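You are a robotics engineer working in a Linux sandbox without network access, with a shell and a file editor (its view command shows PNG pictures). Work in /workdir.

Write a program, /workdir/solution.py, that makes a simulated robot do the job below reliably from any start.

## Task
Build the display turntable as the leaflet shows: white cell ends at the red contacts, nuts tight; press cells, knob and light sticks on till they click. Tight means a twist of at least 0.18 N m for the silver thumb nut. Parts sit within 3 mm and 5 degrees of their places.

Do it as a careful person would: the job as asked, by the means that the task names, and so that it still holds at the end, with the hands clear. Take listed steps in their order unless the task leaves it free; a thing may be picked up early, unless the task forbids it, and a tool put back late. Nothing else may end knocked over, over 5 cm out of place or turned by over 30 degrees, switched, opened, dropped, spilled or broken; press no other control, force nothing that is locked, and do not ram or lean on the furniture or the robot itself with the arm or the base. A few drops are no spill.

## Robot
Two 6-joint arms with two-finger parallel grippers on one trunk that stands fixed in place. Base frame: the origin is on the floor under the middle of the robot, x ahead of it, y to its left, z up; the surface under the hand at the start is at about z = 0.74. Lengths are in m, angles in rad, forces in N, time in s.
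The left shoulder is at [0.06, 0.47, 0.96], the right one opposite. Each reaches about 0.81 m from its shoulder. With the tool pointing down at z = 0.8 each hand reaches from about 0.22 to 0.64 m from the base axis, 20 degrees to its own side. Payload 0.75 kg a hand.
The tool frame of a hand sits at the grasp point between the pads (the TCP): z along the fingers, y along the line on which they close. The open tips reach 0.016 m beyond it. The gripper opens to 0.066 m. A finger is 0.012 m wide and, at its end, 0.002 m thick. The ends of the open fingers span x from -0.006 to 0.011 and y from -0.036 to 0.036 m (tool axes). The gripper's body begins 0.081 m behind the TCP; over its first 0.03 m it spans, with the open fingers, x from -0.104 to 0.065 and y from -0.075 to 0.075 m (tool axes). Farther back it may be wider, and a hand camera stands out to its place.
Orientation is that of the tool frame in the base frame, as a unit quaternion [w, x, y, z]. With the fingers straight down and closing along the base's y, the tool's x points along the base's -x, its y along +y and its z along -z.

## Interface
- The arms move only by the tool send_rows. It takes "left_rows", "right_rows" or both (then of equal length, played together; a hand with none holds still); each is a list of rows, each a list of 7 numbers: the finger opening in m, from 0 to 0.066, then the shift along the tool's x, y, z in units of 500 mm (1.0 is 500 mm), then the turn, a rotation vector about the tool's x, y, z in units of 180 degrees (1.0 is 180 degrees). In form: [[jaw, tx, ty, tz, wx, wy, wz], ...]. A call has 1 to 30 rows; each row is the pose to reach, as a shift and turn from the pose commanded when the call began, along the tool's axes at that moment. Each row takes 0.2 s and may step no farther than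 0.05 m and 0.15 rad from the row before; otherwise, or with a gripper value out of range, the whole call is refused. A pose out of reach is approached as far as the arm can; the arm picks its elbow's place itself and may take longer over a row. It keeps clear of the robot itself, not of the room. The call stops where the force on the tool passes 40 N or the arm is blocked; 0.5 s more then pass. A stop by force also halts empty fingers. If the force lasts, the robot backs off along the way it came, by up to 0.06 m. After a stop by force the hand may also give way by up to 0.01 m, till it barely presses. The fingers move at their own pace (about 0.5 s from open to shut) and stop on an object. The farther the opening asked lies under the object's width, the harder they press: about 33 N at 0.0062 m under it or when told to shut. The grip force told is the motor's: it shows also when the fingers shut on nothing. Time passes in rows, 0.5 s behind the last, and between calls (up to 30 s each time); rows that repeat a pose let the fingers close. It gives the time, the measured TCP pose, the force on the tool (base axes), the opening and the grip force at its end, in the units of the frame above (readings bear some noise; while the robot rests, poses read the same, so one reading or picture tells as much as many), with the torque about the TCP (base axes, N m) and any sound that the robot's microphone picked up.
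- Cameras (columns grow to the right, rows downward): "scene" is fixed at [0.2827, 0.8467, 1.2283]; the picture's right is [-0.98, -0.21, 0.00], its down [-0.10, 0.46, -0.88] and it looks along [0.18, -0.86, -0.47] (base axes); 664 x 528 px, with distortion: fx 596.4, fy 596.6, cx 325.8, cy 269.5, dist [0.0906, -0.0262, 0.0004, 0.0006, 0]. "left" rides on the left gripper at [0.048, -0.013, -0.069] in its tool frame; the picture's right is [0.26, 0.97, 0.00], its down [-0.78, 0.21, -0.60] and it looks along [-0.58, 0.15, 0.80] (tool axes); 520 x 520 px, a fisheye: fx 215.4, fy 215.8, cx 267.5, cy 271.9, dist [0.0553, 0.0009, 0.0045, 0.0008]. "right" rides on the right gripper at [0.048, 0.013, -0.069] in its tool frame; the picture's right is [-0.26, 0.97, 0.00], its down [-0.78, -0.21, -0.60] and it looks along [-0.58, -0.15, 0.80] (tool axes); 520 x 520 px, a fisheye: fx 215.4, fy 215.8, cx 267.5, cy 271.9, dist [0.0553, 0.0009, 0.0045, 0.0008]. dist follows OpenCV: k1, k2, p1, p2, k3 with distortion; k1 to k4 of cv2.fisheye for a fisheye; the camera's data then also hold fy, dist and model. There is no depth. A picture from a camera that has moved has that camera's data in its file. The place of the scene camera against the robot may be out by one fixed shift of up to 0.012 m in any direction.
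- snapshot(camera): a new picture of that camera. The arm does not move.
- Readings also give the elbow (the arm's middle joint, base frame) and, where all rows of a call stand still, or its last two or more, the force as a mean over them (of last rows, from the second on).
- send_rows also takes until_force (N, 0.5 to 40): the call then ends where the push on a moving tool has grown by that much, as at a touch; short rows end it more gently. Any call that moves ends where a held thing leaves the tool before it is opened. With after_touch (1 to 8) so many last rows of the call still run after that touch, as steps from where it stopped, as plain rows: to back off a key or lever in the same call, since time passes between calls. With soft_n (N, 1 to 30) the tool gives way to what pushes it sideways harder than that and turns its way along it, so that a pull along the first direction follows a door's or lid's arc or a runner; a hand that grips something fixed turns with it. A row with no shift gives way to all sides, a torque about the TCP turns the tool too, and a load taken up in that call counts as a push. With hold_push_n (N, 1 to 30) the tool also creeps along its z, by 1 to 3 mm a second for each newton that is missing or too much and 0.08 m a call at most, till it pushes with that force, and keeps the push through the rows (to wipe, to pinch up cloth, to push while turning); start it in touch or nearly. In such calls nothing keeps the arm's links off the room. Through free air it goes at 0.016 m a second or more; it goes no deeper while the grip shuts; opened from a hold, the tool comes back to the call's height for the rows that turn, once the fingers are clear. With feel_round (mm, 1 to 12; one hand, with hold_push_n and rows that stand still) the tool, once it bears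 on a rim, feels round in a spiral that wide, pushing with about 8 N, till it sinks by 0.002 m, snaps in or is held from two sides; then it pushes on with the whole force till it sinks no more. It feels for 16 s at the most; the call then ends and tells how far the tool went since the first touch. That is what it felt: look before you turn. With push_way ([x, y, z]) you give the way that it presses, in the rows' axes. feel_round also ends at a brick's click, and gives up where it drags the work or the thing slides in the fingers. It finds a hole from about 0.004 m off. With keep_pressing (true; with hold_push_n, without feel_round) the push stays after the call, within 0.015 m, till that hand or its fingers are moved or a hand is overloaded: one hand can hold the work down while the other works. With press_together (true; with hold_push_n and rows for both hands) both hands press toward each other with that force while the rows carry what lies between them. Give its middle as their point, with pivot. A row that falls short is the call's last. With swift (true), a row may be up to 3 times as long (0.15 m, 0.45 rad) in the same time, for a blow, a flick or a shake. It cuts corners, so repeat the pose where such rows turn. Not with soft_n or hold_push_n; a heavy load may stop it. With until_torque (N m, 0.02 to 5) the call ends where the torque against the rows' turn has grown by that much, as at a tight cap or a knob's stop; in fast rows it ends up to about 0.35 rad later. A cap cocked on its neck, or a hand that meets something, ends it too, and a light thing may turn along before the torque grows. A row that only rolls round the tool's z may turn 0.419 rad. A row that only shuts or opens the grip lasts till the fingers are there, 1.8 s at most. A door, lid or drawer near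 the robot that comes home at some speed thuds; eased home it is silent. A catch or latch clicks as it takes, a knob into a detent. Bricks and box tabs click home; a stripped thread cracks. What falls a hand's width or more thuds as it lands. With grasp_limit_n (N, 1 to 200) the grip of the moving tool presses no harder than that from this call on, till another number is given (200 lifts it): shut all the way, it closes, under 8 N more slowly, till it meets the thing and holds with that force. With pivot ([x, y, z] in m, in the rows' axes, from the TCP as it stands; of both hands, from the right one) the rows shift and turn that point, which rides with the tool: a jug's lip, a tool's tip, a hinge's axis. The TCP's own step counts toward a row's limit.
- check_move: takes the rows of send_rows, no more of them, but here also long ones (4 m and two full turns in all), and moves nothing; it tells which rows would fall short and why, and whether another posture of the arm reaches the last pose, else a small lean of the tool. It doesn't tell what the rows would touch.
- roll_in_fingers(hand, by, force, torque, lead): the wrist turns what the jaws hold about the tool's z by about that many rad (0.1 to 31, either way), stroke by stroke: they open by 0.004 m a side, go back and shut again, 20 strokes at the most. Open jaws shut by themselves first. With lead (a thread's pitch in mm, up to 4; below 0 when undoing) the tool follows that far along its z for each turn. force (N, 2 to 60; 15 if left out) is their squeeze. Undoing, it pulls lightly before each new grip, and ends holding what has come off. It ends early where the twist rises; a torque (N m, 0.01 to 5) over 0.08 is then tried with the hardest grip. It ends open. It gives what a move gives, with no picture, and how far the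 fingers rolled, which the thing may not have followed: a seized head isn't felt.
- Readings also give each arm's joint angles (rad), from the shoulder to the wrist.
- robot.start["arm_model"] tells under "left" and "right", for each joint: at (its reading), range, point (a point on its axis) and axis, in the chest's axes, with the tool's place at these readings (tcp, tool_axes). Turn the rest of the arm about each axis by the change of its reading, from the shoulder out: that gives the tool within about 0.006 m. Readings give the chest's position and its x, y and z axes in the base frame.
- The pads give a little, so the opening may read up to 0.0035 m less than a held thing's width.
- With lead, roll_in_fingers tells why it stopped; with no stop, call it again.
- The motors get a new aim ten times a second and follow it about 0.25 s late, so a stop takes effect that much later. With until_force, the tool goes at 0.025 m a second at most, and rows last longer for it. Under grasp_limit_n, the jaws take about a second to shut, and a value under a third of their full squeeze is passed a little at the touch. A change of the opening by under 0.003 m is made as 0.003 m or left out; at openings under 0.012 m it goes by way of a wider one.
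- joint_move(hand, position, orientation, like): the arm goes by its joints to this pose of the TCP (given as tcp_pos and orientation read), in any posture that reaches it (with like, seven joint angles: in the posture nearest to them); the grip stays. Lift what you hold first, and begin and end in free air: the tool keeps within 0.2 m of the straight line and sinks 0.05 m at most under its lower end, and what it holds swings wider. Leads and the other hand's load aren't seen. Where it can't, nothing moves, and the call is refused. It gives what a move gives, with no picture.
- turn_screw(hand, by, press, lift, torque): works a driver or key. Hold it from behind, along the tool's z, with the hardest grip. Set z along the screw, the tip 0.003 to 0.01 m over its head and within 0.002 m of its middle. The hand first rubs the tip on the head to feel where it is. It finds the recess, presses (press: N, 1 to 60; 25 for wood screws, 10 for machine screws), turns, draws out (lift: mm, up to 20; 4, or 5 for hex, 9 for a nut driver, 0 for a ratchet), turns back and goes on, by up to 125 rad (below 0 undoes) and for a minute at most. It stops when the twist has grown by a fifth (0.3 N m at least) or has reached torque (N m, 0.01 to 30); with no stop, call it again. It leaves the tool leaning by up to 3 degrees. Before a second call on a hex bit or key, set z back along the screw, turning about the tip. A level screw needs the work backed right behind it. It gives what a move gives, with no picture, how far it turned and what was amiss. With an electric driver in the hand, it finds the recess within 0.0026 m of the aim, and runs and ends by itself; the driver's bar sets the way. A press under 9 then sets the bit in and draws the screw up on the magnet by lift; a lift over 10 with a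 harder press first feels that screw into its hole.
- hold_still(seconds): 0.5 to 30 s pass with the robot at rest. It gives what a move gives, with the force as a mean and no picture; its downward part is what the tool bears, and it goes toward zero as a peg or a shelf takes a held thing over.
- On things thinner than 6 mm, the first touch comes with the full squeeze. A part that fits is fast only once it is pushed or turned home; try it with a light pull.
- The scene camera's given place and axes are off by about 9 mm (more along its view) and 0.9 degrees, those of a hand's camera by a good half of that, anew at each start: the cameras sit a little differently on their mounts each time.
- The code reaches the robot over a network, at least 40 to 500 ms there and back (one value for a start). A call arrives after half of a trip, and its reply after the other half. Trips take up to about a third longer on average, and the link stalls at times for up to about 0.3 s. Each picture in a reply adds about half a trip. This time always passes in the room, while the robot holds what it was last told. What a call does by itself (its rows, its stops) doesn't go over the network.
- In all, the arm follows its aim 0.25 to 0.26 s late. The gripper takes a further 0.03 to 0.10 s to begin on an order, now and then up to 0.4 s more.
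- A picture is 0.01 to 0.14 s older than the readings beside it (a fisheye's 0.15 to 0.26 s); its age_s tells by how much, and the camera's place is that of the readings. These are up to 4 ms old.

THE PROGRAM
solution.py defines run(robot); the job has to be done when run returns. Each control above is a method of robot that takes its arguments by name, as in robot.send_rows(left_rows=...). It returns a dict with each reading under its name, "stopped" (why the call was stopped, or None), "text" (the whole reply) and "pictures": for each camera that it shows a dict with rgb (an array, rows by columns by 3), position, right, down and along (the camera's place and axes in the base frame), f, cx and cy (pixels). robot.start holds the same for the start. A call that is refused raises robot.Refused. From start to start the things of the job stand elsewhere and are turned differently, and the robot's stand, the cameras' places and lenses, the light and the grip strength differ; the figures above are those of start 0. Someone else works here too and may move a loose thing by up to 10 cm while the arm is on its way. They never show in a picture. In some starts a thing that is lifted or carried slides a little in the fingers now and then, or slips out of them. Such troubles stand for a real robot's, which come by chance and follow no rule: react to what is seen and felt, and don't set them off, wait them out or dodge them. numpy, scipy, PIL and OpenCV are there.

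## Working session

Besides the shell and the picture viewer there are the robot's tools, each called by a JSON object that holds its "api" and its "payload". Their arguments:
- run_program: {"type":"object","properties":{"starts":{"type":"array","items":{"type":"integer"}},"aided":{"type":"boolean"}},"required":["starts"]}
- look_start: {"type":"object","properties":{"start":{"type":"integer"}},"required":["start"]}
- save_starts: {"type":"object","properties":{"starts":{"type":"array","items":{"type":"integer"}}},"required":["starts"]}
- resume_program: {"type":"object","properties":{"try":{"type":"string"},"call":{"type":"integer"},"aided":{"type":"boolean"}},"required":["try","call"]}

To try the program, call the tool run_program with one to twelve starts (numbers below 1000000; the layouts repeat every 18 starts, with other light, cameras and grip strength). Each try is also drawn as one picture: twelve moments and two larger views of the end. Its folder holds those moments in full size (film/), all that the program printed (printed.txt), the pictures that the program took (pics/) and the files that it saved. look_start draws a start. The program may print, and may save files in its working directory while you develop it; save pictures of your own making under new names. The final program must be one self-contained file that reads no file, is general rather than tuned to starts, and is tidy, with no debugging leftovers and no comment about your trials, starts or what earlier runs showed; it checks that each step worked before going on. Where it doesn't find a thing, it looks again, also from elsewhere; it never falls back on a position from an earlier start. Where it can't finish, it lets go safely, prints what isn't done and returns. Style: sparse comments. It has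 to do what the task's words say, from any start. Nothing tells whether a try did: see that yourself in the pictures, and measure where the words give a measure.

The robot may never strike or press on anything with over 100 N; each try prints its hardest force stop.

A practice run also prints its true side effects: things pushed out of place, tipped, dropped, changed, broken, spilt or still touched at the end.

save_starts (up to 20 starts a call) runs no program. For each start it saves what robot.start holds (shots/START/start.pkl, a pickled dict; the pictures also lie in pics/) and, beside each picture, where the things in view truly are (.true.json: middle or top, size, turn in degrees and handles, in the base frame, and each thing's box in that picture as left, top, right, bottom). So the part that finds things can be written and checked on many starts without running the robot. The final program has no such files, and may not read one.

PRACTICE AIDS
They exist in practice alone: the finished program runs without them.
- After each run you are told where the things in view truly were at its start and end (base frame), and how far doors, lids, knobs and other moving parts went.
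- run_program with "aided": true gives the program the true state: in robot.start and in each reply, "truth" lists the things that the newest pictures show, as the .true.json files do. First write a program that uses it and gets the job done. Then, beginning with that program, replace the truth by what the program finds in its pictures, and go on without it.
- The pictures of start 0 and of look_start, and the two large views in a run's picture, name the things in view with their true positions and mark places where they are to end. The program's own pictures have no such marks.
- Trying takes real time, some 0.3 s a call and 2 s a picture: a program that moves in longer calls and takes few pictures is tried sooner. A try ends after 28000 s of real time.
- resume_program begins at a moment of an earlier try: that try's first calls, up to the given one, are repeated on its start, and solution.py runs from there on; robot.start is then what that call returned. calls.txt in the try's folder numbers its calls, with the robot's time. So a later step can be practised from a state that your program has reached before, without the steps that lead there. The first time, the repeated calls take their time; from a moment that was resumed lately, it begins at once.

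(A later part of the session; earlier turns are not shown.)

```bash
cd /workdir; cat src/m_job.py; cat dev/hooks.py
```

```text
# ---------------------------------------------------------------- the job

TURN, PITCH = 2 * np.pi, 1 * MM
SLOT_POSES = [pose(R=rot([lean * DEG, 0, 0])) for lean in (0, -3.5, 3.5, -7, 7)]
SLOT_POSES += [pose(np.array([-5 * way, 0, 4.7]) * MM, rot_y(5 * way * DEG)) for way in SIDES]
STANCES = {0: STEPS[:1], 1: STEPS[1:3], 2: STEPS[2:3], 3: STEPS[3:]}


class Task:
    """One step of the leaflet and how far it has come."""

    def __init__(self, kind, at):
        self.kind, self.part, self.at, self.hand = kind, PARTS[kind], at, None
        self.hold, self.fast, self.angle, self.twists = None, False, 0, []


class Builder(Handler):
    def __init__(self, robot):
        super().__init__(robot)
        self.faults = Trouble, robot.Refused, ValueError, IndexError

    def screw(self, task):
        """Turns the held nut until it is tight. Near the end it goes in small steps, lest the nut be wrung out of the fingers."""
        hand, twists = task.hand, task.twists
        first, last = 2.0 * hand.sign, -ROLL_LIMIT * hand.sign
        hand.bear(3)
        centre, aim = hand.tool[:3, 3], hand.aim
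        while task.angle > -3 * TURN:
            while True:
                side, before = hand.tool[:3, 1], hand.q[5]
                centre = centre + side * (side @ (hand.tool[:3, 3] - centre))
                rise = np.array(twists[-3:]) - np.median(twists[:7]) if twists else np.zeros(1)
                if rise[-1] > 0.27 or rise.min() > 0.2:
                    note('  tight', task.angle / TURN, np.median(twists[:7]), np.array(twists[-6:]) * 100)
                    return
                if abs(last - hand.aim[5]) < 0.05:
                    break
                step = max(task.angle - 0.5 * TURN, 0.3 if rise[-1] < 0.08 else 0.15)
                hand.roll(hand.aim[5] - hand.sign * min(step, abs(last - hand.aim[5])), aim)
                task.angle -= abs(hand.q[5] - before)
                centre[2] -= abs(hand.q[5] - before) / TURN * PITCH
                twists.append(hand.torque[2])
            if norm((hand.tool[:3, 3] - centre)[:2]) > 6 * MM and not self.caught(hand):
                task.hold = None
                raise Trouble('the nut is not on its post')
            hand.set_jaw(0.034)
            hand.roll(first, hand.slack())
            hand.settle(hand.aimed(centre, 0, -hand.sign * first), 0.8 * MM, 3)
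            hand.set_jaw(0)
            if not task.part.fills(hand.width):
                raise Trouble('the nut has left the fingers')
            aim = hand.slack()
        task.hold = None
        raise Trouble('the nut does not come tight')

    def prepare(self):
        if len(self.rig.built) in STANCES:
            self.arrange(STANCES[len(self.rig.built)])

    def take(self, task):
        left, right = self.hands.values()
        task.hand = None
        if task.kind == 'deck':
            self.relocate()
        hands, target = self.preferred(task.part), self.rig.T @ task.at
        if task.kind == 'nut':
            hands = [right if span(left, target) > max(span(right, target), 0.575) else left]
        task.at = self.fetch(task.kind, task.at, hands, task.part.grips)
        task.hand = self.held[0]

    def insert(self, task):
        hand = task.hand
        hand.clicked = task.fast = False
        T = self.lower(task.at)
        task.hold, task.angle, task.twists = self.held[2], 6.25 * TURN - abs(hand.q[5] - hand.joints(T)[5]), []

    def fasten(self, task):
        """Brings a part that is in its seat home, and lets it go."""
        hand, part, T, nut = task.hand, task.part, self.rig.T @ task.at, task.kind == 'nut'
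        if not self.held:
            self.hover(hand, T @ task.hold, 0.035)
            if not self.grasp(hand, part, lifted(T, max(task.angle, 0) / TURN * PITCH * nut), task.hold):
                task.hold, self.last_seen, self.astray = None, T[:3, 3], True
                raise Trouble(f'the {part.name} has left its seat')
            if not nut:
                self.seat(hand, part, T @ task.hold)
        if nut:
            self.screw(task)
        self.release(hand, part)
        if part.click and not (hand.clicked or part.tall):
            corners = apply(T, part.body.corners())
            self.press(hand, np.r_[corners[:, :2].mean(0), corners[:, 2].max()])
        task.fast = hand.clicked or not part.click

    def sighted(self, task, view):
        """Where a view shows the part against its seat, or None."""
        body = task.part.body
        if body is BACKDROP:
            starts, shift = SLOT_POSES, [2.5, 1, 1.5]
        else:
            starts, shift = [np.eye(4)], [1.5, 1.5, 2]
            self.rig.see(view, others=[(body, self.rig.T @ task.at)])
        T = self.rig.T @ task.at
        fits = [locate(view, body, T @ start, shift, [1.5, 1.5, 1], self.scene(), T[:3, :3]) for start in starts]
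        found = max(fits, key=lambda found: found.score * found.count ** 0.5)
        note('  check', found.score, found.count, (found.T - T)[:3, 3] / MM, rotvec(T[:3, :3].T @ found.T[:3, :3]) / DEG)
        return found.T if found.score > 0.4 else None

    def sits(self, task):
        """Whether the part is seen in its place. One that only leans or stands high is gripped again, any other is fetched anew."""
        hand, seen = task.hand, None
        for spin in (None, 0.8, -0.8):
            view = hand.look() if spin is None else self.watch(hand, (self.rig.T @ task.at)[:3, 3], 0.2, 0.3, spin)
            seen, T = self.sighted(task, view), self.rig.T @ task.at
            if seen is not None:
                off, axis = seen[:3, 3] - T[:3, 3], (inv(T) @ seen)[:3, 2]
                if norm(off[:2]) < 3 * MM and off[2] < 3.5 * MM and norm(axis[:2]) < (2.4 if task.kind == 'backdrop' else 5) * DEG:
                    return True
                if task.kind == 'backdrop' and norm(off) < 4 * MM and abs(axis[0]) < 1.5 * DEG:
                    task.fast = False
                    return False
        if task.kind == 'nut':
            task.fast = seen is None
            return task.fast
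        task.hold, task.fast, self.last_seen, self.astray = None, False, T[:3, 3], seen is None
        self.loose[:0] = [(task.kind, seen)] * (seen is not None)
        return False

    def install(self, task):
        if task.hold is None:
            if not self.held:
                self.take(task)
            self.insert(task)
            checkpoint(self, 'entered', task)
        if not task.fast:
            self.fasten(task)
        if not (task.hand.clicked and task.part.click or self.sits(task) and task.fast):
            raise Trouble(f'the {task.part.name} is not home yet')
        self.rig.built.append((task.kind, task.at))

    def free_hands(self, task, keep=False):
        """Brings the hands into free air. A part on its way to its seat may be kept, any other is put back."""
        if self.held:
            hand, part, hold = self.held
            if hand is task.hand and hand.clicked and part.click:
                task.hold = hold
            if task.hold is not None or not part.fills(hand.width):
                self.last_seen, self.held, self.astray = hand.tool[:3, 3], None, task.hold is None
        busy = [hand for hand in self.hands.values() if hand.side in self.out]
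        empty = [hand for hand in busy if not (self.held and self.held[0] is hand)]
        if empty:
            play({hand: hand.ramp(hand.aim, hand.slack(), 0.04) for hand in empty})
            set_jaws({hand: hand.width + 0.012 for hand in empty})
        for hand in busy:
            hand.rise(max(TABLE_Z + 0.11 - hand.tool[2, 3], 0.025))
            hand.jump(hand.slack())
        if empty:
            set_jaws(dict.fromkeys(empty, OPEN))
        if self.held and not (keep and self.held[0] is task.hand):
            self.set_down(*self.source)

    def persist(self, step, task):
        """Tries a step again and again, as long as there is hope."""
        tries = 0
        while tries < 8:
            try:
                if tries:
                    self.free_hands(task, tries % 4 or task.kind == 'backdrop')
                    if self.front and not task.fast:
                        self.relocate()
                return step()
            except self.faults as fault:
                note('TROUBLE', fault, '' if isinstance(fault, Trouble) else 'BUG ' + traceback.format_exc()[-500:])
                tries, last = tries + (4 if isinstance(fault, Lost) else 1), fault
        raise Trouble(last)

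    def build(self):
        task = Task(*STEPS[0])
        try:
            if not self.front:
                self.persist(self.explore, task)
                checkpoint(self, 'explored')
            for step in STEPS[len(self.rig.built):]:
                task = Task(*step)
                self.persist(self.prepare, task)
                self.persist(lambda: self.install(task), task)
                checkpoint(self, f'done {len(self.rig.built) - 1}')
            print('The turntable is built.')
        except Trouble as trouble:
            rest = ', '.join(PARTS[kind].name for kind, _ in STEPS[len(self.rig.built):])
            print(f'GAVE UP: {trouble}. Not fitted: {rest}.')
        self.withdraw(task)

    def withdraw(self, task):
        for tries in range(3):
            try:
                if tries or len(self.rig.built) < len(STEPS):
                    self.free_hands(task)
                return self.park(*self.hands.values())
            except self.faults as fault:
                print(f'The hands are not clear yet: {fault}.')


def run(robot):
    Builder(robot).build()


# ================================================================ DEV ONLY
import pickle, time, io, os, traceback
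NOTES = open('notes.txt', 'w', buffering=1)
say = print


def print(*a):
    say(*a, file=NOTES)
    if any(w in str(a) for w in ('TROUBLE', 'GAVE', 'Traceback', 'built')): say(*[str(x)[-400:] for x in a])


np.set_printoptions(precision=2, suppress=True, linewidth=220)


def _fmt(a):
    if isinstance(a, (float, np.floating)):
        return f'{a:.3g}' if abs(a) < 100 else f'{a:.0f}'
    if isinstance(a, np.ndarray):
        return '[' + ' '.join(_fmt(float(x)) if abs(x) < 0.95 and a.size < 3 else f'{x:.1f}' for x in a.ravel()) + ']'
    if isinstance(a, (list, tuple)):
        return '(' + ' '.join(map(_fmt, a)) + ')'
    return str(a)


T0, CAP = time.time(), [2500]


class TimeUp(Exception):
    pass


class Proxy:
    def __init__(self, robot, calls=0):
        self.robot, self.start, self.Refused, self.calls, self.t = robot, robot.start, robot.Refused, calls, 0
        self.truth = robot.start.get('truth', [])
        self.last = robot.start

    def __getattr__(self, name):
        def call(**k):
            o = getattr(self.robot, name)(**k)
            self.calls += 1
            if time.time() - T0 > CAP[0]:
                CAP[0] = 1e9; raise TimeUp('dev time cap')
            self.t = o.get('t', self.t)
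            self.last = o
            if o.get('truth'):
                self.truth = o['truth']
            txt = o.get('text', '')
            extra = [l for l in txt.split('\n') if l and not any(l.startswith(x) for x in ('t:', 'left_', 'right_', 'chest', 'stops so')) and 'joints allow' not in l]
            key = (name, ''.join(c for c in ' '.join(extra) if not c.isdigit() and c not in '-.'))
            if name != 'snapshot' and (o.get('stopped') or extra):
                print(f'   #{self.calls} {name}:', ' | '.join(extra)[:300])
            SEEN.add(key)
            return o
        return call


PROXY, SEEN = [None], set()
LOG = []


def note(*a):
    print(f'{PROXY[0].calls}@{PROXY[0].t:.0f}', *map(_fmt, a))


_locate = locate


def locate(view, body, T, shift, turn, others=(), axes=np.eye(3)):
    f = _locate(view, body, T, shift, turn, others, axes)
    name = next((k for k, v in globals().items() if v is body), '?')
    LOG.append(dict(call=view.call, name=name, prior=T, T=f.T, seen=f.seen, score=f.score, count=f.count, shift=shift, turn=turn,
                    others=[(next((k for k, v in globals().items() if v is b), '?'), at) for b, at in others]))
    return f


def log_fit(view, body, f, others):
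    name = next((k for k, v in globals().items() if v is body), '?')
    LOG.append(dict(call=view.call, name=name, T=view.hand.camera(view.q) @ f.T, seen=f.T, score=f.score, count=f.count,
                    others=[(next((k for k, v in globals().items() if v is b), '?'), at) for b, at in others]))


_look = Hand.look
VIEWS = {}


def _dev_look(self):
    v = _look(self)
    v.call = PROXY[0].calls
    pic = PROXY[0].last['pictures'][self.side]
    VIEWS[v.call] = dict(side=self.side, pic={k: (cv2.imencode('.png', x)[1] if k == 'rgb' else x) for k, x in pic.items()}, q=v.q,
                         cam=self.camera(v.q), mount=self.mount, w=self.width, truth=PROXY[0].truth)
    return v


Hand.look = _dev_look


def _flat(o, memo):
    if isinstance(o, Proxy): return ('@', 'robot')
    if isinstance(o, type): return None
    if isinstance(o, Part): return ('@', 'part', next(k for k, v in PARTS.items() if v is o))
    if isinstance(o, Body): return ('@', 'body', next(k for k, v in globals().items() if v is o))
    if isinstance(o, (Hand, Rig, Bench, Fit, View, Task)):
        if id(o) in memo: return ('@', 'ref', id(o))
        memo.add(id(o))
        d = dict(hand=o.hand, q=o.q) if isinstance(o, View) else o.__dict__
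        return ('@', 'obj', id(o), type(o).__name__, {k: _flat(v, memo) for k, v in d.items()})
    if isinstance(o, (list, tuple)): return type(o)(_flat(x, memo) for x in o)
    if isinstance(o, dict): return {k: _flat(v, memo) for k, v in o.items()}
    return o


def _unflat(o, memo):
    if isinstance(o, tuple) and len(o) > 1 and isinstance(o[0], str) and o[0] == '@':
        if o[1] == 'robot': return PROXY[0]
        if o[1] == 'part': return PARTS[o[2]]
        if o[1] == 'body': return globals()[o[2]]
        if o[1] == 'ref': return memo[o[2]]
        x = memo[o[2]] = object.__new__(globals()[o[3]])
        for k, v in o[4].items(): x.__dict__[k] = _unflat(v, memo)
        return x
    if isinstance(o, (list, tuple)): return type(o)(_unflat(x, memo) for x in o)
    if isinstance(o, dict): return {k: _unflat(v, memo) for k, v in o.items()}
    return o


def checkpoint(job, label='', task=None):
    job.dev_task = task
    pickle.dump(_flat(job, set()), open(f'state_{PROXY[0].calls}.pkl', 'wb'))
    print(f'== {PROXY[0].calls} t={PROXY[0].t:.0f} {label}')


def restore(robot, folder, call):
    PROXY[0] = Proxy(robot, call)
    job = _unflat(pickle.load(open(f'/workdir/runs/{folder}/state_{call}.pkl', 'rb')), {})
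    job.faults = Trouble, robot.Refused, ValueError, IndexError
    return job


def truths(name, truth=None):
    return [t for t in (truth or PROXY[0].truth) if t['name'] == name]


def run(robot):
    PROXY[0] = Proxy(robot)
    try:
        main(robot)
    except Exception:
        print('Traceback', traceback.format_exc()[-900:])
    pickle.dump((LOG, VIEWS), open('log.pkl', 'wb')); pickle.dump(MOVES, open('moves.pkl', 'wb'))


def take(job, i):
    kind, at = STEPS[i]; part = PARTS[kind]; hand = job.hands[part.side]
    at = job.fetch(kind, at)
    return hand, part, at


MOVES = []
_play = play


def play(plans, **k):
    before = {a: (a.q.copy(), a.aim.copy()) for a in plans}
    ok = _play(plans, **k)
    for a in plans:
        MOVES.append(dict(call=PROXY[0].calls, t=PROXY[0].t, side=a.side, q0=before[a][0], aim0=before[a][1], aims=np.array(plans[a]), q=a.q.copy(), ok=ok,
                          force=a.force, torque=a.torque, w=a.width, offset=a.offset))
    return ok


def said(n=400):
    txt = PROXY[0].last.get('text', '')
    print('   >', ' | '.join(l for l in txt.split('\n') if l and not any(l.startswith(x) for x in ('t:', 'left', 'right', 'chest')))[:n])


def tell(name, side):
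    o = PROXY[0].snapshot(camera=side)
    print('   truth', [(t['centre'], t['tilt'], t['yaw']) for t in o['truth'] if t['name'] == name])


def finish(job, i, hand, part, at):
    job.check(hand, part, at); job.rig.built.append((STEPS[i][0], at)); checkpoint(job, f'done {i}')


def catch_up(job, folder, call):
    """after restore from an earlier checkpoint: take the arms' state at this call"""
    PROXY[0].calls = call
    for m in pickle.load(open(f'/workdir/runs/{folder}/moves.pkl', 'rb')):
        if m['call'] <= call:
            h = job.hands[m['side']]; h.aim = m['aims'][-1]; h.q = m['q']
    for h in job.hands.values():
        if f'{h.side}_tcp_pos' in PROXY[0].start: h.read(PROXY[0].start)


INJECT = dict(share=None)
_play2 = play


def play(plans, **k):
    """dev: lets go of the part partway through the next long move"""
    share = INJECT['share']
    if share is None or len(plans) > 1 or len(next(iter(plans.values()))) < INJECT.get('least', 6):
        return _play2(plans, **k)
    INJECT['share'] = None
    (arm, aims), = plans.items()
    n = max(min(int(share * len(aims)), len(aims) - 2), 0)
    if n > 26:
        _play2({arm: aims[:n - 26]}); aims, n = aims[n - 26:], 26
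    rows = arm.rows(aims[:n + 2])
    arm.jaw = min(arm.width + 0.008, OPEN)
    for r in rows[n:]: r[0] = float(arm.jaw)
    arm.read(arm.robot.send_rows(**{f'{arm.side}_rows': rows})); arm.aim = aims[:n + 2][-1]
    raise Stopped(f'INJECTED at {n} of {len(aims)}')


NAMES = dict(motor='gear motor', cell='round cell', orange='orange gear', blue='blue gear', green='green gear', deck='plywood deck', nut='silver thumb nut',
             wheel='red wheel', knob='speed knob', platter='round platter', stick='light stick', backdrop='green backdrop')


_adopt = Bench.adopt


def _dev_adopt(self, kind, found):
    _adopt(self, kind, found)
    if self.front and found:
        T = max(found, key=lambda f: f[0])[1]; c = apply(T, PARTS[kind].body.middle)
        ts = sorted(truths(NAMES[kind]), key=lambda t: norm(np.array(t['centre']) - c))
        note('ADOPT', kind, c / MM, 'tilt', lean_of(T) / DEG, *(('true off', (c - ts[0]['centre']) / MM, 'tilt', ts[0]['tilt']) if ts else ()))


Bench.adopt = _dev_adopt


POSES = []


def log_pose(*a):
    POSES.append(a)
```

{"api": "run_program", "payload": {"starts": [51,37,41,40,44,45,47,49], "aided": true}}

```text
start 51: the program ran to its end; ended at 1529 s after 997 calls; force stops 0; side effects: none; picture: runs/053_start51/film.png
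truly, at the start (base frame, m): turntable base middle [0.567, 0.026, 0.77], turned 31.0 degrees; gear motor middle [0.485, -0.25, 0.757], turned 0.0 degrees; green gear middle [0.56, -0.172, 0.754], turned -90.0 degrees; blue gear middle [0.485, -0.172, 0.754], turned -90.0 degrees; orange gear middle [0.643, -0.172, 0.768], turned -90.0 degrees; plywood deck middle [0.555, 0.315, 0.763], turned -90.0 degrees; red wheel middle [0.39, 0.405, 0.751], turned -90.0 degrees; red wheel middle [0.39, 0.345, 0.751], turned -90.0 degrees; red wheel middle [0.39, 0.285, 0.751], turned -90.0 degrees; red wheel middle [0.39, 0.225, 0.751], turned -90.0 degrees; round platter middle [0.701, -0.355, 0.763], turned -168.0 degrees; green backdrop middle [0.673, 0.315, 0.794], turned -90.0 degrees; round cell middle [0.404, -0.205, 0.757], turned -90.0 degrees; round cell middle [0.404, -0.305, 0.757], turned -90.0 degrees; silver thumb nut middle [0.435, 0.405, 0.752], turned -90.0 degrees; silver thumb nut middle [0.435, 0.345, 0.752], turned -90.0 degrees
truly, at the end (base frame, m): turntable base middle [0.383, 0.017, 0.77], turned -92.0 degrees; gear motor middle [0.376, -0.05, 0.759], turned -2.0 degrees; plywood deck middle [0.382, 0.018, 0.794], turned -92.0 degrees; red wheel middle [0.385, 0.063, 0.798], turned -2.0 degrees; round platter middle [0.383, 0.019, 0.817], turned -110.0 degrees; green backdrop middle [0.456, 0.015, 0.841], turned -92.0 degrees; round cell middle [0.364, 0.086, 0.763], turned -93.0 degrees; round cell middle [0.408, 0.084, 0.763], turned -92.0 degrees; silver thumb nut middle [0.455, 0.104, 0.799], turned -131.0 degrees; silver thumb nut middle [0.319, 0.11, 0.799], turned -138.0 degrees; silver thumb nut middle [0.311, -0.07, 0.799], turned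 -157.0 degrees; silver thumb nut middle [0.447, -0.075, 0.799], turned -147.0 degrees; speed knob middle [0.31, -0.019, 0.803], turned -75.0 degrees; light stick middle [0.385, 0.107, 0.826], turned -90.0 degrees; light stick middle [0.378, -0.07, 0.825], turned -166.0 degrees; deck tray middle [0.517, 0.316, 0.753], turned -90.0 degrees
The turntable is built.
built 20 backdrop [0, 0]

start 37: the program ran to its end; ended at 1854 s after 1116 calls; force stops 0; side effects: none; picture: runs/053_start37/film.png
truly, at the start (base frame, m): turntable base middle [0.556, 0.069, 0.77], turned -103.0 degrees; gear motor middle [0.485, -0.2, 0.757], turned 0.0 degrees; green gear middle [0.56, -0.122, 0.754], turned -90.0 degrees; blue gear middle [0.485, -0.122, 0.754], turned -90.0 degrees; orange gear middle [0.643, -0.122, 0.768], turned -90.0 degrees; plywood deck middle [0.555, 0.365, 0.763], turned -90.0 degrees; red wheel middle [0.39, 0.455, 0.751], turned -90.0 degrees; red wheel middle [0.39, 0.395, 0.751], turned -90.0 degrees; red wheel middle [0.39, 0.335, 0.751], turned -90.0 degrees; red wheel middle [0.39, 0.275, 0.751], turned -90.0 degrees; round platter middle [0.669, -0.299, 0.766], turned 172.0 degrees; green backdrop middle [0.673, 0.365, 0.794], turned -90.0 degrees; round cell middle [0.404, -0.155, 0.757], turned -90.0 degrees; round cell middle [0.404, -0.255, 0.757], turned -90.0 degrees; silver thumb nut middle [0.435, 0.455, 0.752], turned -90.0 degrees; silver thumb nut middle [0.435, 0.395, 0.752], turned -90.0 degrees
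truly, at the end (base frame, m): turntable base middle [0.388, 0.055, 0.77], turned -94.0 degrees; gear motor middle [0.379, -0.011, 0.759], turned -3.0 degrees; plywood deck middle [0.388, 0.056, 0.794], turned -94.0 degrees; round platter middle [0.388, 0.056, 0.817], turned -147.0 degrees; green backdrop middle [0.464, 0.05, 0.841], turned -94.0 degrees; round cell middle [0.371, 0.125, 0.763], turned -94.0 degrees; round cell middle [0.415, 0.122, 0.763], turned -94.0 degrees; silver thumb nut middle [0.45, -0.039, 0.799], turned 168.0 degrees; silver thumb nut middle [0.462, 0.141, 0.799], turned -134.0 degrees; silver thumb nut middle [0.326, 0.15, 0.799], turned -138.0 degrees; silver thumb nut middle [0.315, -0.03, 0.799], turned -154.0 degrees; speed knob middle [0.316, 0.021, 0.803], turned -63.0 degrees; light stick middle [0.382, -0.032, 0.825], turned -92.0 degrees; light stick middle [0.395, 0.143, 0.825], turned -158.0 degrees; deck tray middle [0.527, 0.366, 0.753], turned -90.0 degrees; gear tray middle [0.525, -0.205, 0.747], turned -90.0 degrees
The turntable is built.
built 20 backdrop [2, 2]

start 41: the program ran to its end; ended at 1865 s after 992 calls; force stops 0; side effects: none; picture: runs/053_start41/film.png
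truly, at the start (base frame, m): turntable base middle [0.509, 0.034, 0.77], turned 20.0 degrees; gear motor middle [0.551, -0.254, 0.757], turned -179.0 degrees; green gear middle [0.585, -0.17, 0.754], turned -92.0 degrees; blue gear middle [0.51, -0.168, 0.754], turned -92.0 degrees; orange gear middle [0.668, -0.173, 0.768], turned -92.0 degrees; plywood deck middle [0.555, 0.315, 0.763], turned -90.0 degrees; red wheel middle [0.39, 0.405, 0.751], turned -90.0 degrees; red wheel middle [0.39, 0.345, 0.751], turned -90.0 degrees; red wheel middle [0.39, 0.285, 0.751], turned -90.0 degrees; red wheel middle [0.39, 0.225, 0.751], turned -90.0 degrees; round platter middle [0.69, -0.32, 0.765], turned -117.0 degrees; green backdrop middle [0.673, 0.315, 0.794], turned -90.0 degrees; round cell middle [0.428, -0.198, 0.757], turned -92.0 degrees; round cell middle [0.424, -0.298, 0.757], turned -92.0 degrees; silver thumb nut middle [0.435, 0.405, 0.752], turned -90.0 degrees; silver thumb nut middle [0.435, 0.345, 0.752], turned -90.0 degrees
truly, at the end (base frame, m): turntable base middle [0.387, 0.023, 0.77], turned -93.0 degrees; gear motor middle [0.379, -0.044, 0.759], turned -3.0 degrees; plywood deck middle [0.387, 0.024, 0.794], turned -93.0 degrees; round platter middle [0.386, 0.024, 0.817], turned -76.0 degrees; green backdrop middle [0.462, 0.019, 0.841], turned -93.0 degrees; silver thumb nut middle [0.459, 0.109, 0.799], turned -138.0 degrees; silver thumb nut middle [0.324, 0.116, 0.799], turned -142.0 degrees; silver thumb nut middle [0.314, -0.064, 0.799], turned -166.0 degrees; silver thumb nut middle [0.45, -0.071, 0.799], turned -168.0 degrees; speed knob middle [0.315, -0.013, 0.803], turned 45.0 degrees; light stick middle [0.391, 0.111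, 0.825], turned -93.0 degrees; light stick middle [0.382, -0.065, 0.825], turned -167.0 degrees; deck tray middle [0.526, 0.316, 0.753], turned -90.0 degrees; gear tray middle [0.547, -0.252, 0.747], turned -92.0 degrees
The turntable is built.
built 20 backdrop [2, 2]

start 40: the program ran to its end; ended at 1347 s after 943 calls; force stops 0; side effects: none; picture: runs/053_start40/film.png
truly, at the start (base frame, m): turntable base middle [0.508, 0.022, 0.77], turned -178.0 degrees; gear motor middle [0.49, -0.343, 0.757], turned -145.0 degrees; green gear middle [0.521, -0.219, 0.754], turned -90.0 degrees; blue gear middle [0.446, -0.219, 0.754], turned -90.0 degrees; orange gear middle [0.604, -0.218, 0.768], turned -90.0 degrees; plywood deck middle [0.505, 0.265, 0.763], turned -90.0 degrees; red wheel middle [0.34, 0.355, 0.751], turned -90.0 degrees; red wheel middle [0.34, 0.295, 0.751], turned -90.0 degrees; red wheel middle [0.34, 0.235, 0.751], turned -90.0 degrees; red wheel middle [0.34, 0.175, 0.751], turned -90.0 degrees; round platter middle [0.662, -0.373, 0.763], turned -155.0 degrees; green backdrop middle [0.623, 0.265, 0.794], turned -90.0 degrees; round cell middle [0.366, -0.253, 0.757], turned -90.0 degrees; round cell middle [0.366, -0.353, 0.757], turned -90.0 degrees; silver thumb nut middle [0.385, 0.355, 0.752], turned -90.0 degrees; silver thumb nut middle [0.385, 0.295, 0.752], turned -90.0 degrees
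truly, at the end (base frame, m): turntable base middle [0.3, -0.255, 0.777], turned -117.0 degrees; orange gear middle [0.296, -0.254, 0.794], turned -87.0 degrees; plywood deck middle [0.296, -0.254, 0.801], turned -117.0 degrees; red wheel middle [0.34, 0.355, 0.751], turned -90.0 degrees; red wheel middle [0.34, 0.295, 0.751], turned -90.0 degrees; red wheel middle [0.34, 0.235, 0.751], turned -90.0 degrees; red wheel middle [0.34, 0.175, 0.751], turned -90.0 degrees; round platter middle [0.663, -0.373, 0.763], turned -155.0 degrees; green backdrop middle [0.623, 0.265, 0.794], turned -90.0 degrees; round cell middle [0.351, -0.204, 0.779], turned -117.0 degrees; round cell middle [0.313, -0.184, 0.771], turned -116.0 degrees; silver thumb nut middle [0.276, -0.143, 0.801], turned 174.0 degrees; silver thumb nut middle [0.394, -0.206, 0.824], turned -159.0 degrees; silver thumb nut middle [0.194, -0.303, 0.787], turned 174.0 degrees; silver thumb nut middle [0.312, -0.365, 0.816], turned 152.0 degrees; speed knob middle [0.453, -0.415, 0.752], turned -34.0 degrees
75@161 TROUBLE stopped in row 4 (left hand): the arm was blocked; the commanded pose is now the measured one 
122@228 TROUBLE stopped in row 5 (left hand): the arm was blocked; the commanded pose is now the measured one 
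805@1162 TROUBLE the base has moved 
808@1170 TROUBLE stopped in row 25 (right hand): the held thing left the tool; the commanded pose is now the measured one 
829@1197 TROUBLE the base is nowhere to be seen 
849@1222 TROUBLE the base is nowhere to be seen 
869@1247 TROUBLE the base is nowhere to be seen 
889@1271 TROUBLE the base is nowhere to be seen 
909@1296 TROUBLE the base is nowhere to be seen 
929@1320 TROUBLE the base is nowhere to be seen 
GAVE UP: the base is nowhere to be seen. Not fitted: thumb nut, wheel, wheel, wheel, wheel, knob, platter, light stick, light stick, backdrop.
built 10 backdrop [0, 0]

start 44: the program ran to its end; ended at 1702 s after 960 calls; force stops 0; side effects: none; picture: runs/053_start44/film.png
truly, at the start (base frame, m): turntable base middle [0.474, -0.008, 0.77], turned -168.0 degrees; gear motor middle [0.435, -0.3, 0.757], turned 0.0 degrees; green gear middle [0.51, -0.222, 0.754], turned -90.0 degrees; blue gear middle [0.435, -0.222, 0.754], turned -90.0 degrees; orange gear middle [0.593, -0.222, 0.768], turned -90.0 degrees; plywood deck middle [0.502, 0.267, 0.763], turned -87.0 degrees; red wheel middle [0.333, 0.349, 0.751], turned -87.0 degrees; red wheel middle [0.335, 0.289, 0.751], turned -87.0 degrees; red wheel middle [0.338, 0.229, 0.751], turned -87.0 degrees; red wheel middle [0.341, 0.169, 0.751], turned -87.0 degrees; round platter middle [0.597, -0.356, 0.767], turned 126.0 degrees; green backdrop middle [0.62, 0.273, 0.794], turned -87.0 degrees; round cell middle [0.354, -0.255, 0.757], turned -90.0 degrees; round cell middle [0.354, -0.355, 0.757], turned -90.0 degrees; silver thumb nut middle [0.378, 0.351, 0.752], turned -87.0 degrees; silver thumb nut middle [0.38, 0.291,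 0.752], turned -87.0 degrees
truly, at the end (base frame, m): turntable base middle [0.36, 0.005, 0.77], turned -91.0 degrees; gear motor middle [0.354, -0.061, 0.759], turned -1.0 degrees; plywood deck middle [0.359, 0.006, 0.794], turned -91.0 degrees; red wheel middle [0.361, 0.05, 0.798], turned -1.0 degrees; round platter middle [0.359, 0.005, 0.817], turned 170.0 degrees; green backdrop middle [0.434, 0.004, 0.841], turned -91.0 degrees; round cell middle [0.339, 0.074, 0.763], turned -92.0 degrees; round cell middle [0.383, 0.073, 0.763], turned -92.0 degrees; silver thumb nut middle [0.294, 0.097, 0.799], turned -153.0 degrees; silver thumb nut middle [0.43, 0.094, 0.799], turned -140.0 degrees; silver thumb nut middle [0.29, -0.083, 0.799], turned 141.0 degrees; silver thumb nut middle [0.426, -0.086, 0.799], turned 175.0 degrees; speed knob middle [0.288, -0.033, 0.803], turned -139.0 degrees; light stick middle [0.358, -0.083, 0.825], turned -104.0 degrees; light stick middle [0.36, 0.095, 0.825], turned -148.0 degrees; gear tray middle [0.475, -0.305, 0.747], turned -90.0 degrees
The turntable is built.
built 20 backdrop [1, 1]

start 45: the program ran to its end; ended at 1766 s after 1079 calls; force stops 0; side effects: none; picture: runs/053_start45/film.png
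truly, at the start (base frame, m): turntable base middle [0.463, 0.081, 0.77], turned 116.0 degrees; gear motor middle [0.454, -0.206, 0.757], turned -92.0 degrees; green gear middle [0.51, -0.122, 0.754], turned -90.0 degrees; blue gear middle [0.435, -0.122, 0.754], turned -90.0 degrees; orange gear middle [0.593, -0.122, 0.768], turned -90.0 degrees; plywood deck middle [0.505, 0.365, 0.763], turned -90.0 degrees; red wheel middle [0.34, 0.455, 0.751], turned -90.0 degrees; red wheel middle [0.34, 0.395, 0.751], turned -90.0 degrees; red wheel middle [0.34, 0.335, 0.751], turned -90.0 degrees; red wheel middle [0.34, 0.275, 0.751], turned -90.0 degrees; round platter middle [0.58, -0.291, 0.767], turned 31.0 degrees; green backdrop middle [0.623, 0.365, 0.794], turned -90.0 degrees; round cell middle [0.354, -0.155, 0.757], turned -90.0 degrees; round cell middle [0.354, -0.255, 0.757], turned -90.0 degrees; silver thumb nut middle [0.385, 0.455, 0.752], turned -90.0 degrees; silver thumb nut middle [0.385, 0.395, 0.752], turned -90.0 degrees
truly, at the end (base frame, m): turntable base middle [0.363, 0.046, 0.77], turned -91.0 degrees; gear motor middle [0.357, -0.021, 0.759], turned -1.0 degrees; plywood deck middle [0.364, 0.046, 0.794], turned -91.0 degrees; round platter middle [0.364, 0.046, 0.817], turned 90.0 degrees; green backdrop middle [0.439, 0.043, 0.841], turned -91.0 degrees; silver thumb nut middle [0.294, -0.043, 0.799], turned -178.0 degrees; silver thumb nut middle [0.297, 0.137, 0.799], turned -156.0 degrees; silver thumb nut middle [0.433, 0.135, 0.799], turned -137.0 degrees; silver thumb nut middle [0.43, -0.045, 0.799], turned -167.0 degrees; speed knob middle [0.293, 0.007, 0.803], turned -19.0 degrees; light stick middle [0.365, 0.134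, 0.825], turned -61.0 degrees; light stick middle [0.362, -0.042, 0.825], turned 164.0 degrees; deck tray middle [0.474, 0.365, 0.753], turned -90.0 degrees; gear tray middle [0.475, -0.205, 0.747], turned -90.0 degrees
1042@1706 TROUBLE the backdrop is not home yet 
The turntable is built.
built 20 backdrop [1, 1]

start 47: the program ran to its end; ended at 1617 s after 1033 calls; force stops 0; side effects: none; picture: runs/053_start47/film.png
truly, at the start (base frame, m): turntable base middle [0.406, -0.069, 0.77], turned 144.0 degrees; gear motor middle [0.39, -0.346, 0.757], turned -1.0 degrees; green gear middle [0.466, -0.269, 0.754], turned -91.0 degrees; blue gear middle [0.391, -0.268, 0.754], turned -91.0 degrees; orange gear middle [0.549, -0.27, 0.768], turned -91.0 degrees; plywood deck middle [0.455, 0.215, 0.763], turned -90.0 degrees; red wheel middle [0.29, 0.305, 0.751], turned -90.0 degrees; red wheel middle [0.29, 0.245, 0.751], turned -90.0 degrees; red wheel middle [0.29, 0.185, 0.751], turned -90.0 degrees; red wheel middle [0.29, 0.125, 0.751], turned -90.0 degrees; round platter middle [0.567, -0.488, 0.764], turned -9.0 degrees; green backdrop middle [0.573, 0.215, 0.794], turned -90.0 degrees; round cell middle [0.31, -0.3, 0.757], turned -91.0 degrees; round cell middle [0.308, -0.4, 0.757], turned -91.0 degrees; silver thumb nut middle [0.335, 0.305, 0.752], turned -90.0 degrees; silver thumb nut middle [0.335, 0.245, 0.752], turned -90.0 degrees
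truly, at the end (base frame, m): turntable base middle [0.355, -0.043, 0.77], turned 91.0 degrees; gear motor middle [0.357, 0.024, 0.759], turned -179.0 degrees; green gear middle [0.311, 0.015, 0.774], turned -59.0 degrees; plywood deck middle [0.354, -0.042, 0.794], turned 91.0 degrees; round platter middle [0.354, -0.042, 0.817], turned 68.0 degrees; green backdrop middle [0.282, -0.044, 0.841], turned -89.0 degrees; round cell middle [0.334, -0.111, 0.763], turned 91.0 degrees; silver thumb nut middle [0.425, -0.131, 0.799], turned -129.0 degrees; silver thumb nut middle [0.289, -0.134, 0.799], turned -79.0 degrees; silver thumb nut middle [0.285, 0.046, 0.799], turned -125.0 degrees; silver thumb nut middle [0.421, 0.049, 0.799], turned -111.0 degrees; speed knob middle [0.423, -0.001, 0.803], turned -44.0 degrees; light stick middle [0.356, -0.131, 0.825], turned -121.0 degrees; light stick middle [0.352, 0.046, 0.825], turned -164.0 degrees; gear tray middle [0.43, -0.351, 0.747], turned -91.0 degrees; deck tray middle [0.423, 0.216, 0.753], turned -90.0 degrees
The turntable is built.
built 20 backdrop [2, 2]

start 49: the program ran to its end; ended at 1682 s after 1010 calls; force stops 0; side effects: none; picture: runs/053_start49/film.png
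truly, at the start (base frame, m): turntable base middle [0.414, -0.065, 0.77], turned -159.0 degrees; gear motor middle [0.429, -0.389, 0.757], turned 115.0 degrees; green gear middle [0.475, -0.262, 0.754], turned -94.0 degrees; blue gear middle [0.4, -0.257, 0.754], turned -94.0 degrees; orange gear middle [0.558, -0.268, 0.768], turned -94.0 degrees; plywood deck middle [0.455, 0.215, 0.763], turned -90.0 degrees; red wheel middle [0.29, 0.305, 0.751], turned -90.0 degrees; red wheel middle [0.29, 0.245, 0.751], turned -90.0 degrees; red wheel middle [0.29, 0.185, 0.751], turned -90.0 degrees; red wheel middle [0.29, 0.125, 0.751], turned -90.0 degrees; round platter middle [0.614, -0.419, 0.761], turned -57.0 degrees; green backdrop middle [0.573, 0.215, 0.794], turned -90.0 degrees; round cell middle [0.317, -0.283, 0.757], turned -94.0 degrees; round cell middle [0.31, -0.383, 0.757], turned -94.0 degrees; silver thumb nut middle [0.335, 0.305, 0.752], turned -90.0 degrees; silver thumb nut middle [0.335, 0.245, 0.752], turned -90.0 degrees
truly, at the end (base frame, m): turntable base middle [0.36, -0.045, 0.77], turned 91.0 degrees; plywood deck middle [0.36, -0.045, 0.794], turned 92.0 degrees; round platter middle [0.361, -0.045, 0.817], turned -9.0 degrees; green backdrop middle [0.289, -0.048, 0.841], turned -88.0 degrees; round cell middle [0.339, -0.113, 0.763], turned 92.0 degrees; silver thumb nut middle [0.43, -0.133, 0.799], turned -125.0 degrees; silver thumb nut middle [0.294, -0.136, 0.799], turned -62.0 degrees; silver thumb nut middle [0.29, 0.044, 0.799], turned -130.0 degrees; silver thumb nut middle [0.425, 0.047, 0.799], turned -111.0 degrees; speed knob middle [0.429, -0.004, 0.803], turned 30.0 degrees; light stick middle [0.363, -0.133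, 0.825], turned -118.0 degrees; light stick middle [0.358, 0.043, 0.825], turned -164.0 degrees; gear tray middle [0.434, -0.342, 0.747], turned -94.0 degrees; deck tray middle [0.425, 0.215, 0.753], turned -90.0 degrees
115@238 TROUBLE stopped in row 4 (right hand): the held thing left the tool; the commanded pose is now the measured one 
The turntable is built.
built 20 backdrop [2, 2]
```

```bash
cd /workdir; python3 dev/sm.py 053; grep -n "" runs/053_start40/notes.txt | sed -n '/done 8/,$p' | cut -c1-200 | head -110
```

```text
##### 053_start37
explored@59: |0@107: h |1@190: h h h h |2@222: |3@306: h h h h lean32 |4@342: pick0 found blue 1.04@430,-95,743 |5@369: 1p4r inhand0.46/0.3/0.1 inhand0.452/1.0/1.4 |6@399: inhand0.83/0.6/6.3 |7@497: 2p13r pull0.396 tight -0.04 b0.11 [8 16 8 23 26 40] |8@592: 1p9r pull0.684 tight -0.06 b0.1 [13 16 21 22 36 45] |9@676: 1p4r pull4.17 tight 0.09 b0.08 [5 16 12 16 30 39] |10@778: 676@1161 NO HOLD THUMB NUT [426.9 464.8 744.0] pick0.867 pull-0.103 tight -0.08 b0.08 [12 6 14 23 32 44] |11@803: |12@826: |13@858: 1p5r |14@879: |15@905: |16@931: lean20.3 |17@1032: 6p32r lean24 |18@1075: 2p13r inhand0.902/3.4/6.1 |19@1107: | 0p0r built 20 backdrop [2, 2]
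##### 053_start40
explored@64: |0@112: h 75@161 TROUBLE STOPPED IN ROW 4 (LEFT HAND): THE ARM WAS BLOCKED; THE COMMAND |1@178: h 122@228 TROUBLE STOPPED IN ROW 5 (LEFT HAND): THE ARM WAS BLOCKED; THE COMMAND h |2@215: 1p4r press12 |3@286: 2p9r h h |4@327: 2p8r |5@353: |6@383: |7@462: 1p3r pull0.0179 tight -0.06 b0.08 [9 7 20 13 31 49] |8@562: 2p13r pull-0.0203 tight -0.01 b0.08 [13 9 10 21 21 36] |9@738: 3p9r 562@833 NO HOLD THUMB NUT [389.6 172.7 744.0] pick0.863 pull4.32 pull11.9 inhand0.602/1.7/5.3 pull0.116 pull1.13 tight -1.25 b0.15 [26 33 35 35 38 43] check 0 28 [0.0 0.0 0.0] [-0.0 0.0 0.0] | 2p14r 738@1079 NO HOLD THUMB NUT [389.6 172.7 744.0] pick0.956 pull2.81 pull5.96 805@1162 TROUBLE THE BASE HAS MOVED #808 send_rows: heard: thud | stopped in row 25 (right hand): the held 808@1170 TROUBLE STOPPED IN ROW 25 (RIGHT HAND): THE HELD THING LEFT THE TOOL;  829@1197 TROUBLE THE BASE IS NOWHERE TO BE SEEN 849@1222 TROUBLE THE BASE IS NOWHERE TO BE SEEN 869@1247 TROUBLE THE BASE IS NOWHERE TO BE SEEN 889@1271 TROUBLE THE BASE IS NOWHERE TO BE SEEN 909@1296 TROUBLE THE BASE IS NOWHERE TO BE SEEN 929@1320 TROUBLE THE BASE IS NOWHERE TO BE SEEN GAVE UP: the base is nowhere to be seen. Not fitted: thumb nut, wheel, wheel, wheel, wheel, knob, platter, light stick, light stick, backdrop. built 10 backdrop [0, 0]
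##### 053_start41
explored@58: |0@151: 1p3r h h h h h |1@209: h h |2@234: |3@292: 1p7r h h lean32 |4@320: 1p4r |5@342: |6@371: inhand0.86/0.6/6.6 |7@452: pull-0.0243 tight -0.02 b0.07 [13 9 8 19 28 41] |8@532: pull-0.0204 tight -0.02 b0.06 [12 9 17 17 26 36] |9@627: 532@1008 NO HOLD THUMB NUT [438.2 227.8 744.0] pick0.933 pull-0.0888 tight 0.03 b0.1 [12 8 9 17 18 39] |10@726: 627@1194 NO HOLD THUMB NUT [438.2 227.8 744.0] pick0.956 pull-0.175 tight 0.06 b0.08 [11 8 16 19 24 40] |11@748: |12@776: 1p4r |13@797: |14@820: |15@854: pick0.000714 found knob 0.90@494,-333,744 |16@880: lean27.1 |17@918: 1p7r |18@948: lean32 |19@983: 1p7r | 0p0r built 20 backdrop [2, 2]
##### 053_start44
explored@58: |0@82: |1@145: h h h |2@172: |3@227: h h |4@249: |5@275: |6@302: |7@379: 1p3r pull0.313 tight 0.04 b0.06 [13 9 13 22 33 39] |8@460: pull0.285 tight -0.09 b0.09 [12 10 18 26 36 47] |9@561: 1p9r 460@845 NO HOLD THUMB NUT [386.2 174.5 744.0] pick1 inhand0.666/3.6/1.1 pull0.0955 tight 0.04 b0.08 [11 21 20 27 27 44] |10@661: 1p3r 561@1029 NO HOLD THUMB NUT [386.2 174.5 744.0] pick1 pull0.198 tight 0.03 b0.1 [11 9 14 22 35 38] |11@684: |12@704: |13@724: |14@749: 1p3r |15@775: |16@798: |17@832: lean24 |18@862: |19@951: 4p5r inhand0.658/7.3/4.2 inhand0.867/9.3/5.4 inhand1/8.2/5.0 | 0p0r built 20 backdrop [1, 1]
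##### 053_start45
explored@58: |0@125: h h h |1@183: h h |2@208: |3@287: h h h h |4@313: 1p3r |5@338: |6@369: inhand0.823/0.7/5.5 |7@457: pick0 found nut 1.05@449,352,743 pull0.512 tight -0.03 b0.1 [6 14 17 29 36 46] |8@535: pull0.617 tight 0.00 b0.08 [10 10 17 20 32 47] |9@619: 1p3r pull1.11 tight 0.04 b0.1 [13 9 14 28 37 46] |10@716: 619@1060 NO HOLD THUMB NUT [381.9 274.4 744.0] pick0.933 pull0.483 tight 0.17 b0.07 [9 8 10 13 25 35] |11@741: |12@760: |13@780: |14@801: |15@842: 2p9r pick0.417 |16@864: |17@921: 3p11r |18@969: 2p11r inhand0.87/4.0/6.7 |19@1070: found backdrop 1.26@619,363,744 found backdrop 1.22@619,363,744 inhand0.668/4.3/3.1 check 0.96 100 [0.1 -1.4 -1.0] [-2.6 0.4 -0.2] 1042@1706 TROUBLE THE BACKDROP IS NOT HOME YET | 0p0r built 20 backdrop [1, 1]
##### 053_start47
explored@61: |0@85: |1@125: pick0.101 found cell 0.98@312,-330,755 |2@164: found cell 0.90@310,-400,756 |3@306: h h h h h h h h h |4@328: |5@352: |6@383: |7@485: 383@597 NO HOLD THUMB NUT [341.2 184.4 744.0] pick0.911 pull0.00671 tight 0.05 b0.11 [12 16 36 24 18 43] |8@585: 485@761 NO HOLD THUMB NUT [341.2 184.4 744.0] pick0.999 pull0.222 tight 0.13 b0.1 [6 4 11 15 17 41] |9@655: pull-0.12 tight 0.12 b0.08 [8 4 14 23 26 41] |10@730: 1p3r pull0.00184 tight 0.11 b0.08 [7 7 14 26 30 37] |11@749: |12@772: |13@793: |14@814: |15@839: |16@863: |17@895: lean24.1 |18@953: 1p7r found stick 0.94@572,113,742 -0.58@547,112,754 |19@1024: 3p4r inhand0.897/9.2/6.2 inhand0.765/9.3/6.2 | 0p0r built 20 backdrop [2, 2]
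##### 053_start49
explored@58: |0@82: |1@161: h h 115@238 TROUBLE STOPPED IN ROW 4 (RIGHT HAND): THE HELD THING LEFT THE TOOL; T found cell 0.90@315,-384,756 |2@186: |3@260: h h h h |4@283: |5@306: |6@338: check 0.851 502 [1.9 -2.8 0.6] [-0.1 0.2 -0.1] |7@440: 338@583 NO HOLD THUMB NUT [338.0 186.9 744.0] pick0.978 pull0.091 tight 0.00 b0.1 [7 9 10 16 32 47] |8@547: 1p3r 440@759 NO HOLD THUMB NUT [338.0 186.9 744.0] pick0.911 pull0.0895 tight 0.02 b0.07 [9 10 16 11 16 36] |9@629: pull0.293 tight 0.05 b0.08 [13 11 16 24 28 39] |10@715: pull0.292 pull0.393 tight 0.04 b0.1 [8 8 16 30 37 46] |11@738: |12@759: |13@782: |14@804: |15@832: |16@855: |17@888: 1p3r lean28 |18@923: 1p4r |19@1001: 5p10r inhand0.777/8.4/4.5 inhand0.931/9.3/5.7 | 0p0r built 20 backdrop [2, 2]
##### 053_start51
explored@59: |0@158: h h h h h |1@212: h h |2@238: |3@291: h h lean24 |4@315: |5@339: inhand0.424/0.3/1.6 inhand0.424/0.4/1.7 |6@368: inhand0.85/0.8/6.6 |7@448: 1p3r pull0.893 pull1.62 tight 0.03 b0.08 [12 13 11 19 26 36] |8@526: 1p3r pull0.383 tight 0.04 b0.07 [4 13 12 17 23 35] |9@629: 526@824 NO HOLD THUMB NUT [431.0 235.4 744.0] pick0.911 pull0.784 tight 0.01 b0.08 [8 7 10 13 32 41] |10@736: 1p3r 629@985 NO HOLD THUMB NUT [431.0 235.4 744.0] pick0.867 pull0.125 tight -0.07 b0.07 [13 7 14 19 34 41] |11@761: |12@783: |13@815: 2p6r |14@838: |15@864: |16@895: lean28.1 |17@928: 1p3r |18@956: lean28 |19@988: | 0p0r built 20 backdrop [0, 0]
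175:== 562 t=833 done 8
176:562@833 no hold thumb nut [389.6 172.7 744.0]
177:565@838 pick thumb nut 0.777 45 [-2.5 0.3 -0.5] lean 0.00519 skew 0 left
178:568@842   gripped [0.3 -0.3 0.9] 23.2
179:572@849   in hand 0.86 33 [0.5 -0.0 0.4] [0.1 1.4 0.0]
180:576@855     sink [-0.2 -0.2 0.3] 8.1
181:584@868 pick thumb nut 0.863 45 [-1.3 -1.0 0.2] lean 0.347 skew 0 right
182:590@875   gripped [-2.8 1.1 -3.6] 23.8
183:594@880   in hand 0.64 38 [-0.7 -0.2 0.6] [-0.3 1.6 0.1]
184:594@880   base 0.745 262 [-1.3 -0.0 0.3]
185:598@885   peck [-1.4 1.9 11.6] [-1.6 0.7 6.8] 11.3
186:599@886     rub [-1.6 0.8 6.7]
187:600@887     rub [-1.5 0.6 6.6]
188:601@888     rub [0.3 1.5 6.6]
189:602@889     rub [0.8 1.4 6.4]
190:603@890     rub [2.5 1.6 6.2]
191:604@891     rub [0.1 1.8 6.2]
192:605@892     rub [-1.0 1.8 6.2]
193:606@892     rub [-2.6 1.9 5.9]
194:609@895   in hand 0.708 38 [-1.4 0.1 -0.4] [-0.0 -1.1 -0.1]
195:609@895   base 0.696 281 [-0.3 -1.4 1.0]
196:612@898   peck [-3.2 -0.0 10.4] [-4.4 -0.1 5.3] 5.8
197:614@902   pull 4.32 [0.0 0.7 -3.8]
198:615@904   pull 11.9 [0.8 -0.4 -3.1]
199:618@905   in hand 0.602 36 [0.0 0.1 -1.7] [0.1 -5.3 -0.0]
200:618@905   base 0.786 255 [1.2 1.1 -1.0]
201:622@915   peck [-2.7 0.5 11.3] [-3.4 0.4 6.8] 6.4
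202:623@916     rub [-3.2 0.3 4.8]
203:625@920   pull 0.116 [-1.7 -5.4 -7.5]
204:626@921   pull 1.13 [-2.0 -4.0 -10.3]
205:== 626 t=921 entered
206:729@1067   tight -1.25 0.15 [26.0 33.0 35.0 35.0 38.0 43.0]
207:735@1072   check 0 28 [0.0 0.0 0.0] [-0.0 0.0 0.0]
208:738@1079   check 0.933 45 [-0.5 0.0 -2.3] [-0.1 0.5 0.0]
209:== 738 t=1079 done 9
210:738@1079 no hold thumb nut [389.6 172.7 744.0]
211:742@1087 pick thumb nut 0.644 45 [-2.4 -0.2 -0.3] lean 0.00613 skew 0 left
212:745@1091   gripped [0.6 -0.4 0.7] 24.8
213:749@1097   in hand 0.825 36 [0.8 -0.0 0.6] [0.1 1.3 -0.0]
214:752@1101     sink [0.0 0.2 0.5] 8.1
215:760@1114 pick thumb nut 0.956 45 [-0.7 -0.6 -1.1] lean 0.349 skew 0 right
216:766@1121   gripped [-2.8 -0.7 -3.2] 23.2
217:770@1127   in hand 0.59 36 [-0.5 -0.2 -0.3] [-0.2 0.5 0.1]
218:770@1127   base 0.73 253 [-0.4 -0.5 -0.8]
219:774@1131   peck [-3.6 1.9 10.4] [-2.0 1.8 7.4] 7.5
220:775@1132     rub [-1.9 1.9 7.1]
221:776@1133     rub [-1.5 2.0 6.9]
222:777@1134     rub [-1.4 2.1 7.0]
223:778@1135     rub [-0.4 2.1 6.9]
224:779@1136     rub [0.1 2.0 6.9]
225:780@1136     rub [0.2 2.1 6.8]
226:781@1137     rub [2.1 2.1 6.9]
227:782@1138     rub [1.8 2.2 6.9]
228:783@1139     rub [0.4 2.3 6.6]
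229:784@1140     rub [-0.3 2.6 7.0]
230:787@1142   in hand 0.578 34 [-0.1 -0.0 -0.1] [-0.1 0.6 0.0]
231:787@1142   base 0.694 317 [-0.3 0.1 0.4]
232:791@1146   peck [-3.3 1.6 12.4] [-2.5 0.7 6.7] 5.8
233:792@1147     rub [-2.3 0.8 6.6]
234:793@1148     rub [-1.5 0.8 6.5]
235:794@1149     rub [-1.0 0.9 6.4]
236:795@1150     rub [-0.7 0.1 3.9]
237:797@1154   pull 2.81 [-3.7 -7.1 -8.3]
238:798@1155   pull 5.96 [-3.6 -5.5 -8.8]
239:801@1157   in hand 0.717 36 [-0.4 -0.1 -1.0] [-0.1 -1.8 0.0]
240:801@1157   BASE UNSEEN 0.343
241:804@1160   in hand 0.73 37 [0.5 0.0 -0.3] [-0.4 0.2 -0.0]
242:804@1160   BASE UNSEEN 0.234
243:805@1162 TROUBLE the base has moved 
244:   #808 send_rows: heard: thud | stopped in row 25 (right hand): the held thing left the tool; the commanded pose is now the measured one
245:808@1170 TROUBLE stopped in row 25 (right hand): the held thing left the tool; the commanded pose is now the measured one 
246:829@1197 TROUBLE the base is nowhere to be seen 
247:849@1222 TROUBLE the base is nowhere to be seen 
248:869@1247 TROUBLE the base is nowhere to be seen 
249:889@1271 TROUBLE the base is nowhere to be seen 
250:909@1296 TROUBLE the base is nowhere to be seen 
251:929@1320 TROUBLE the base is nowhere to be seen 
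252:GAVE UP: the base is nowhere to be seen. Not fitted: thumb nut, wheel, wheel, wheel, wheel, knob, platter, light stick, light stick, backdrop.
253:built 10 backdrop [0, 0]
```

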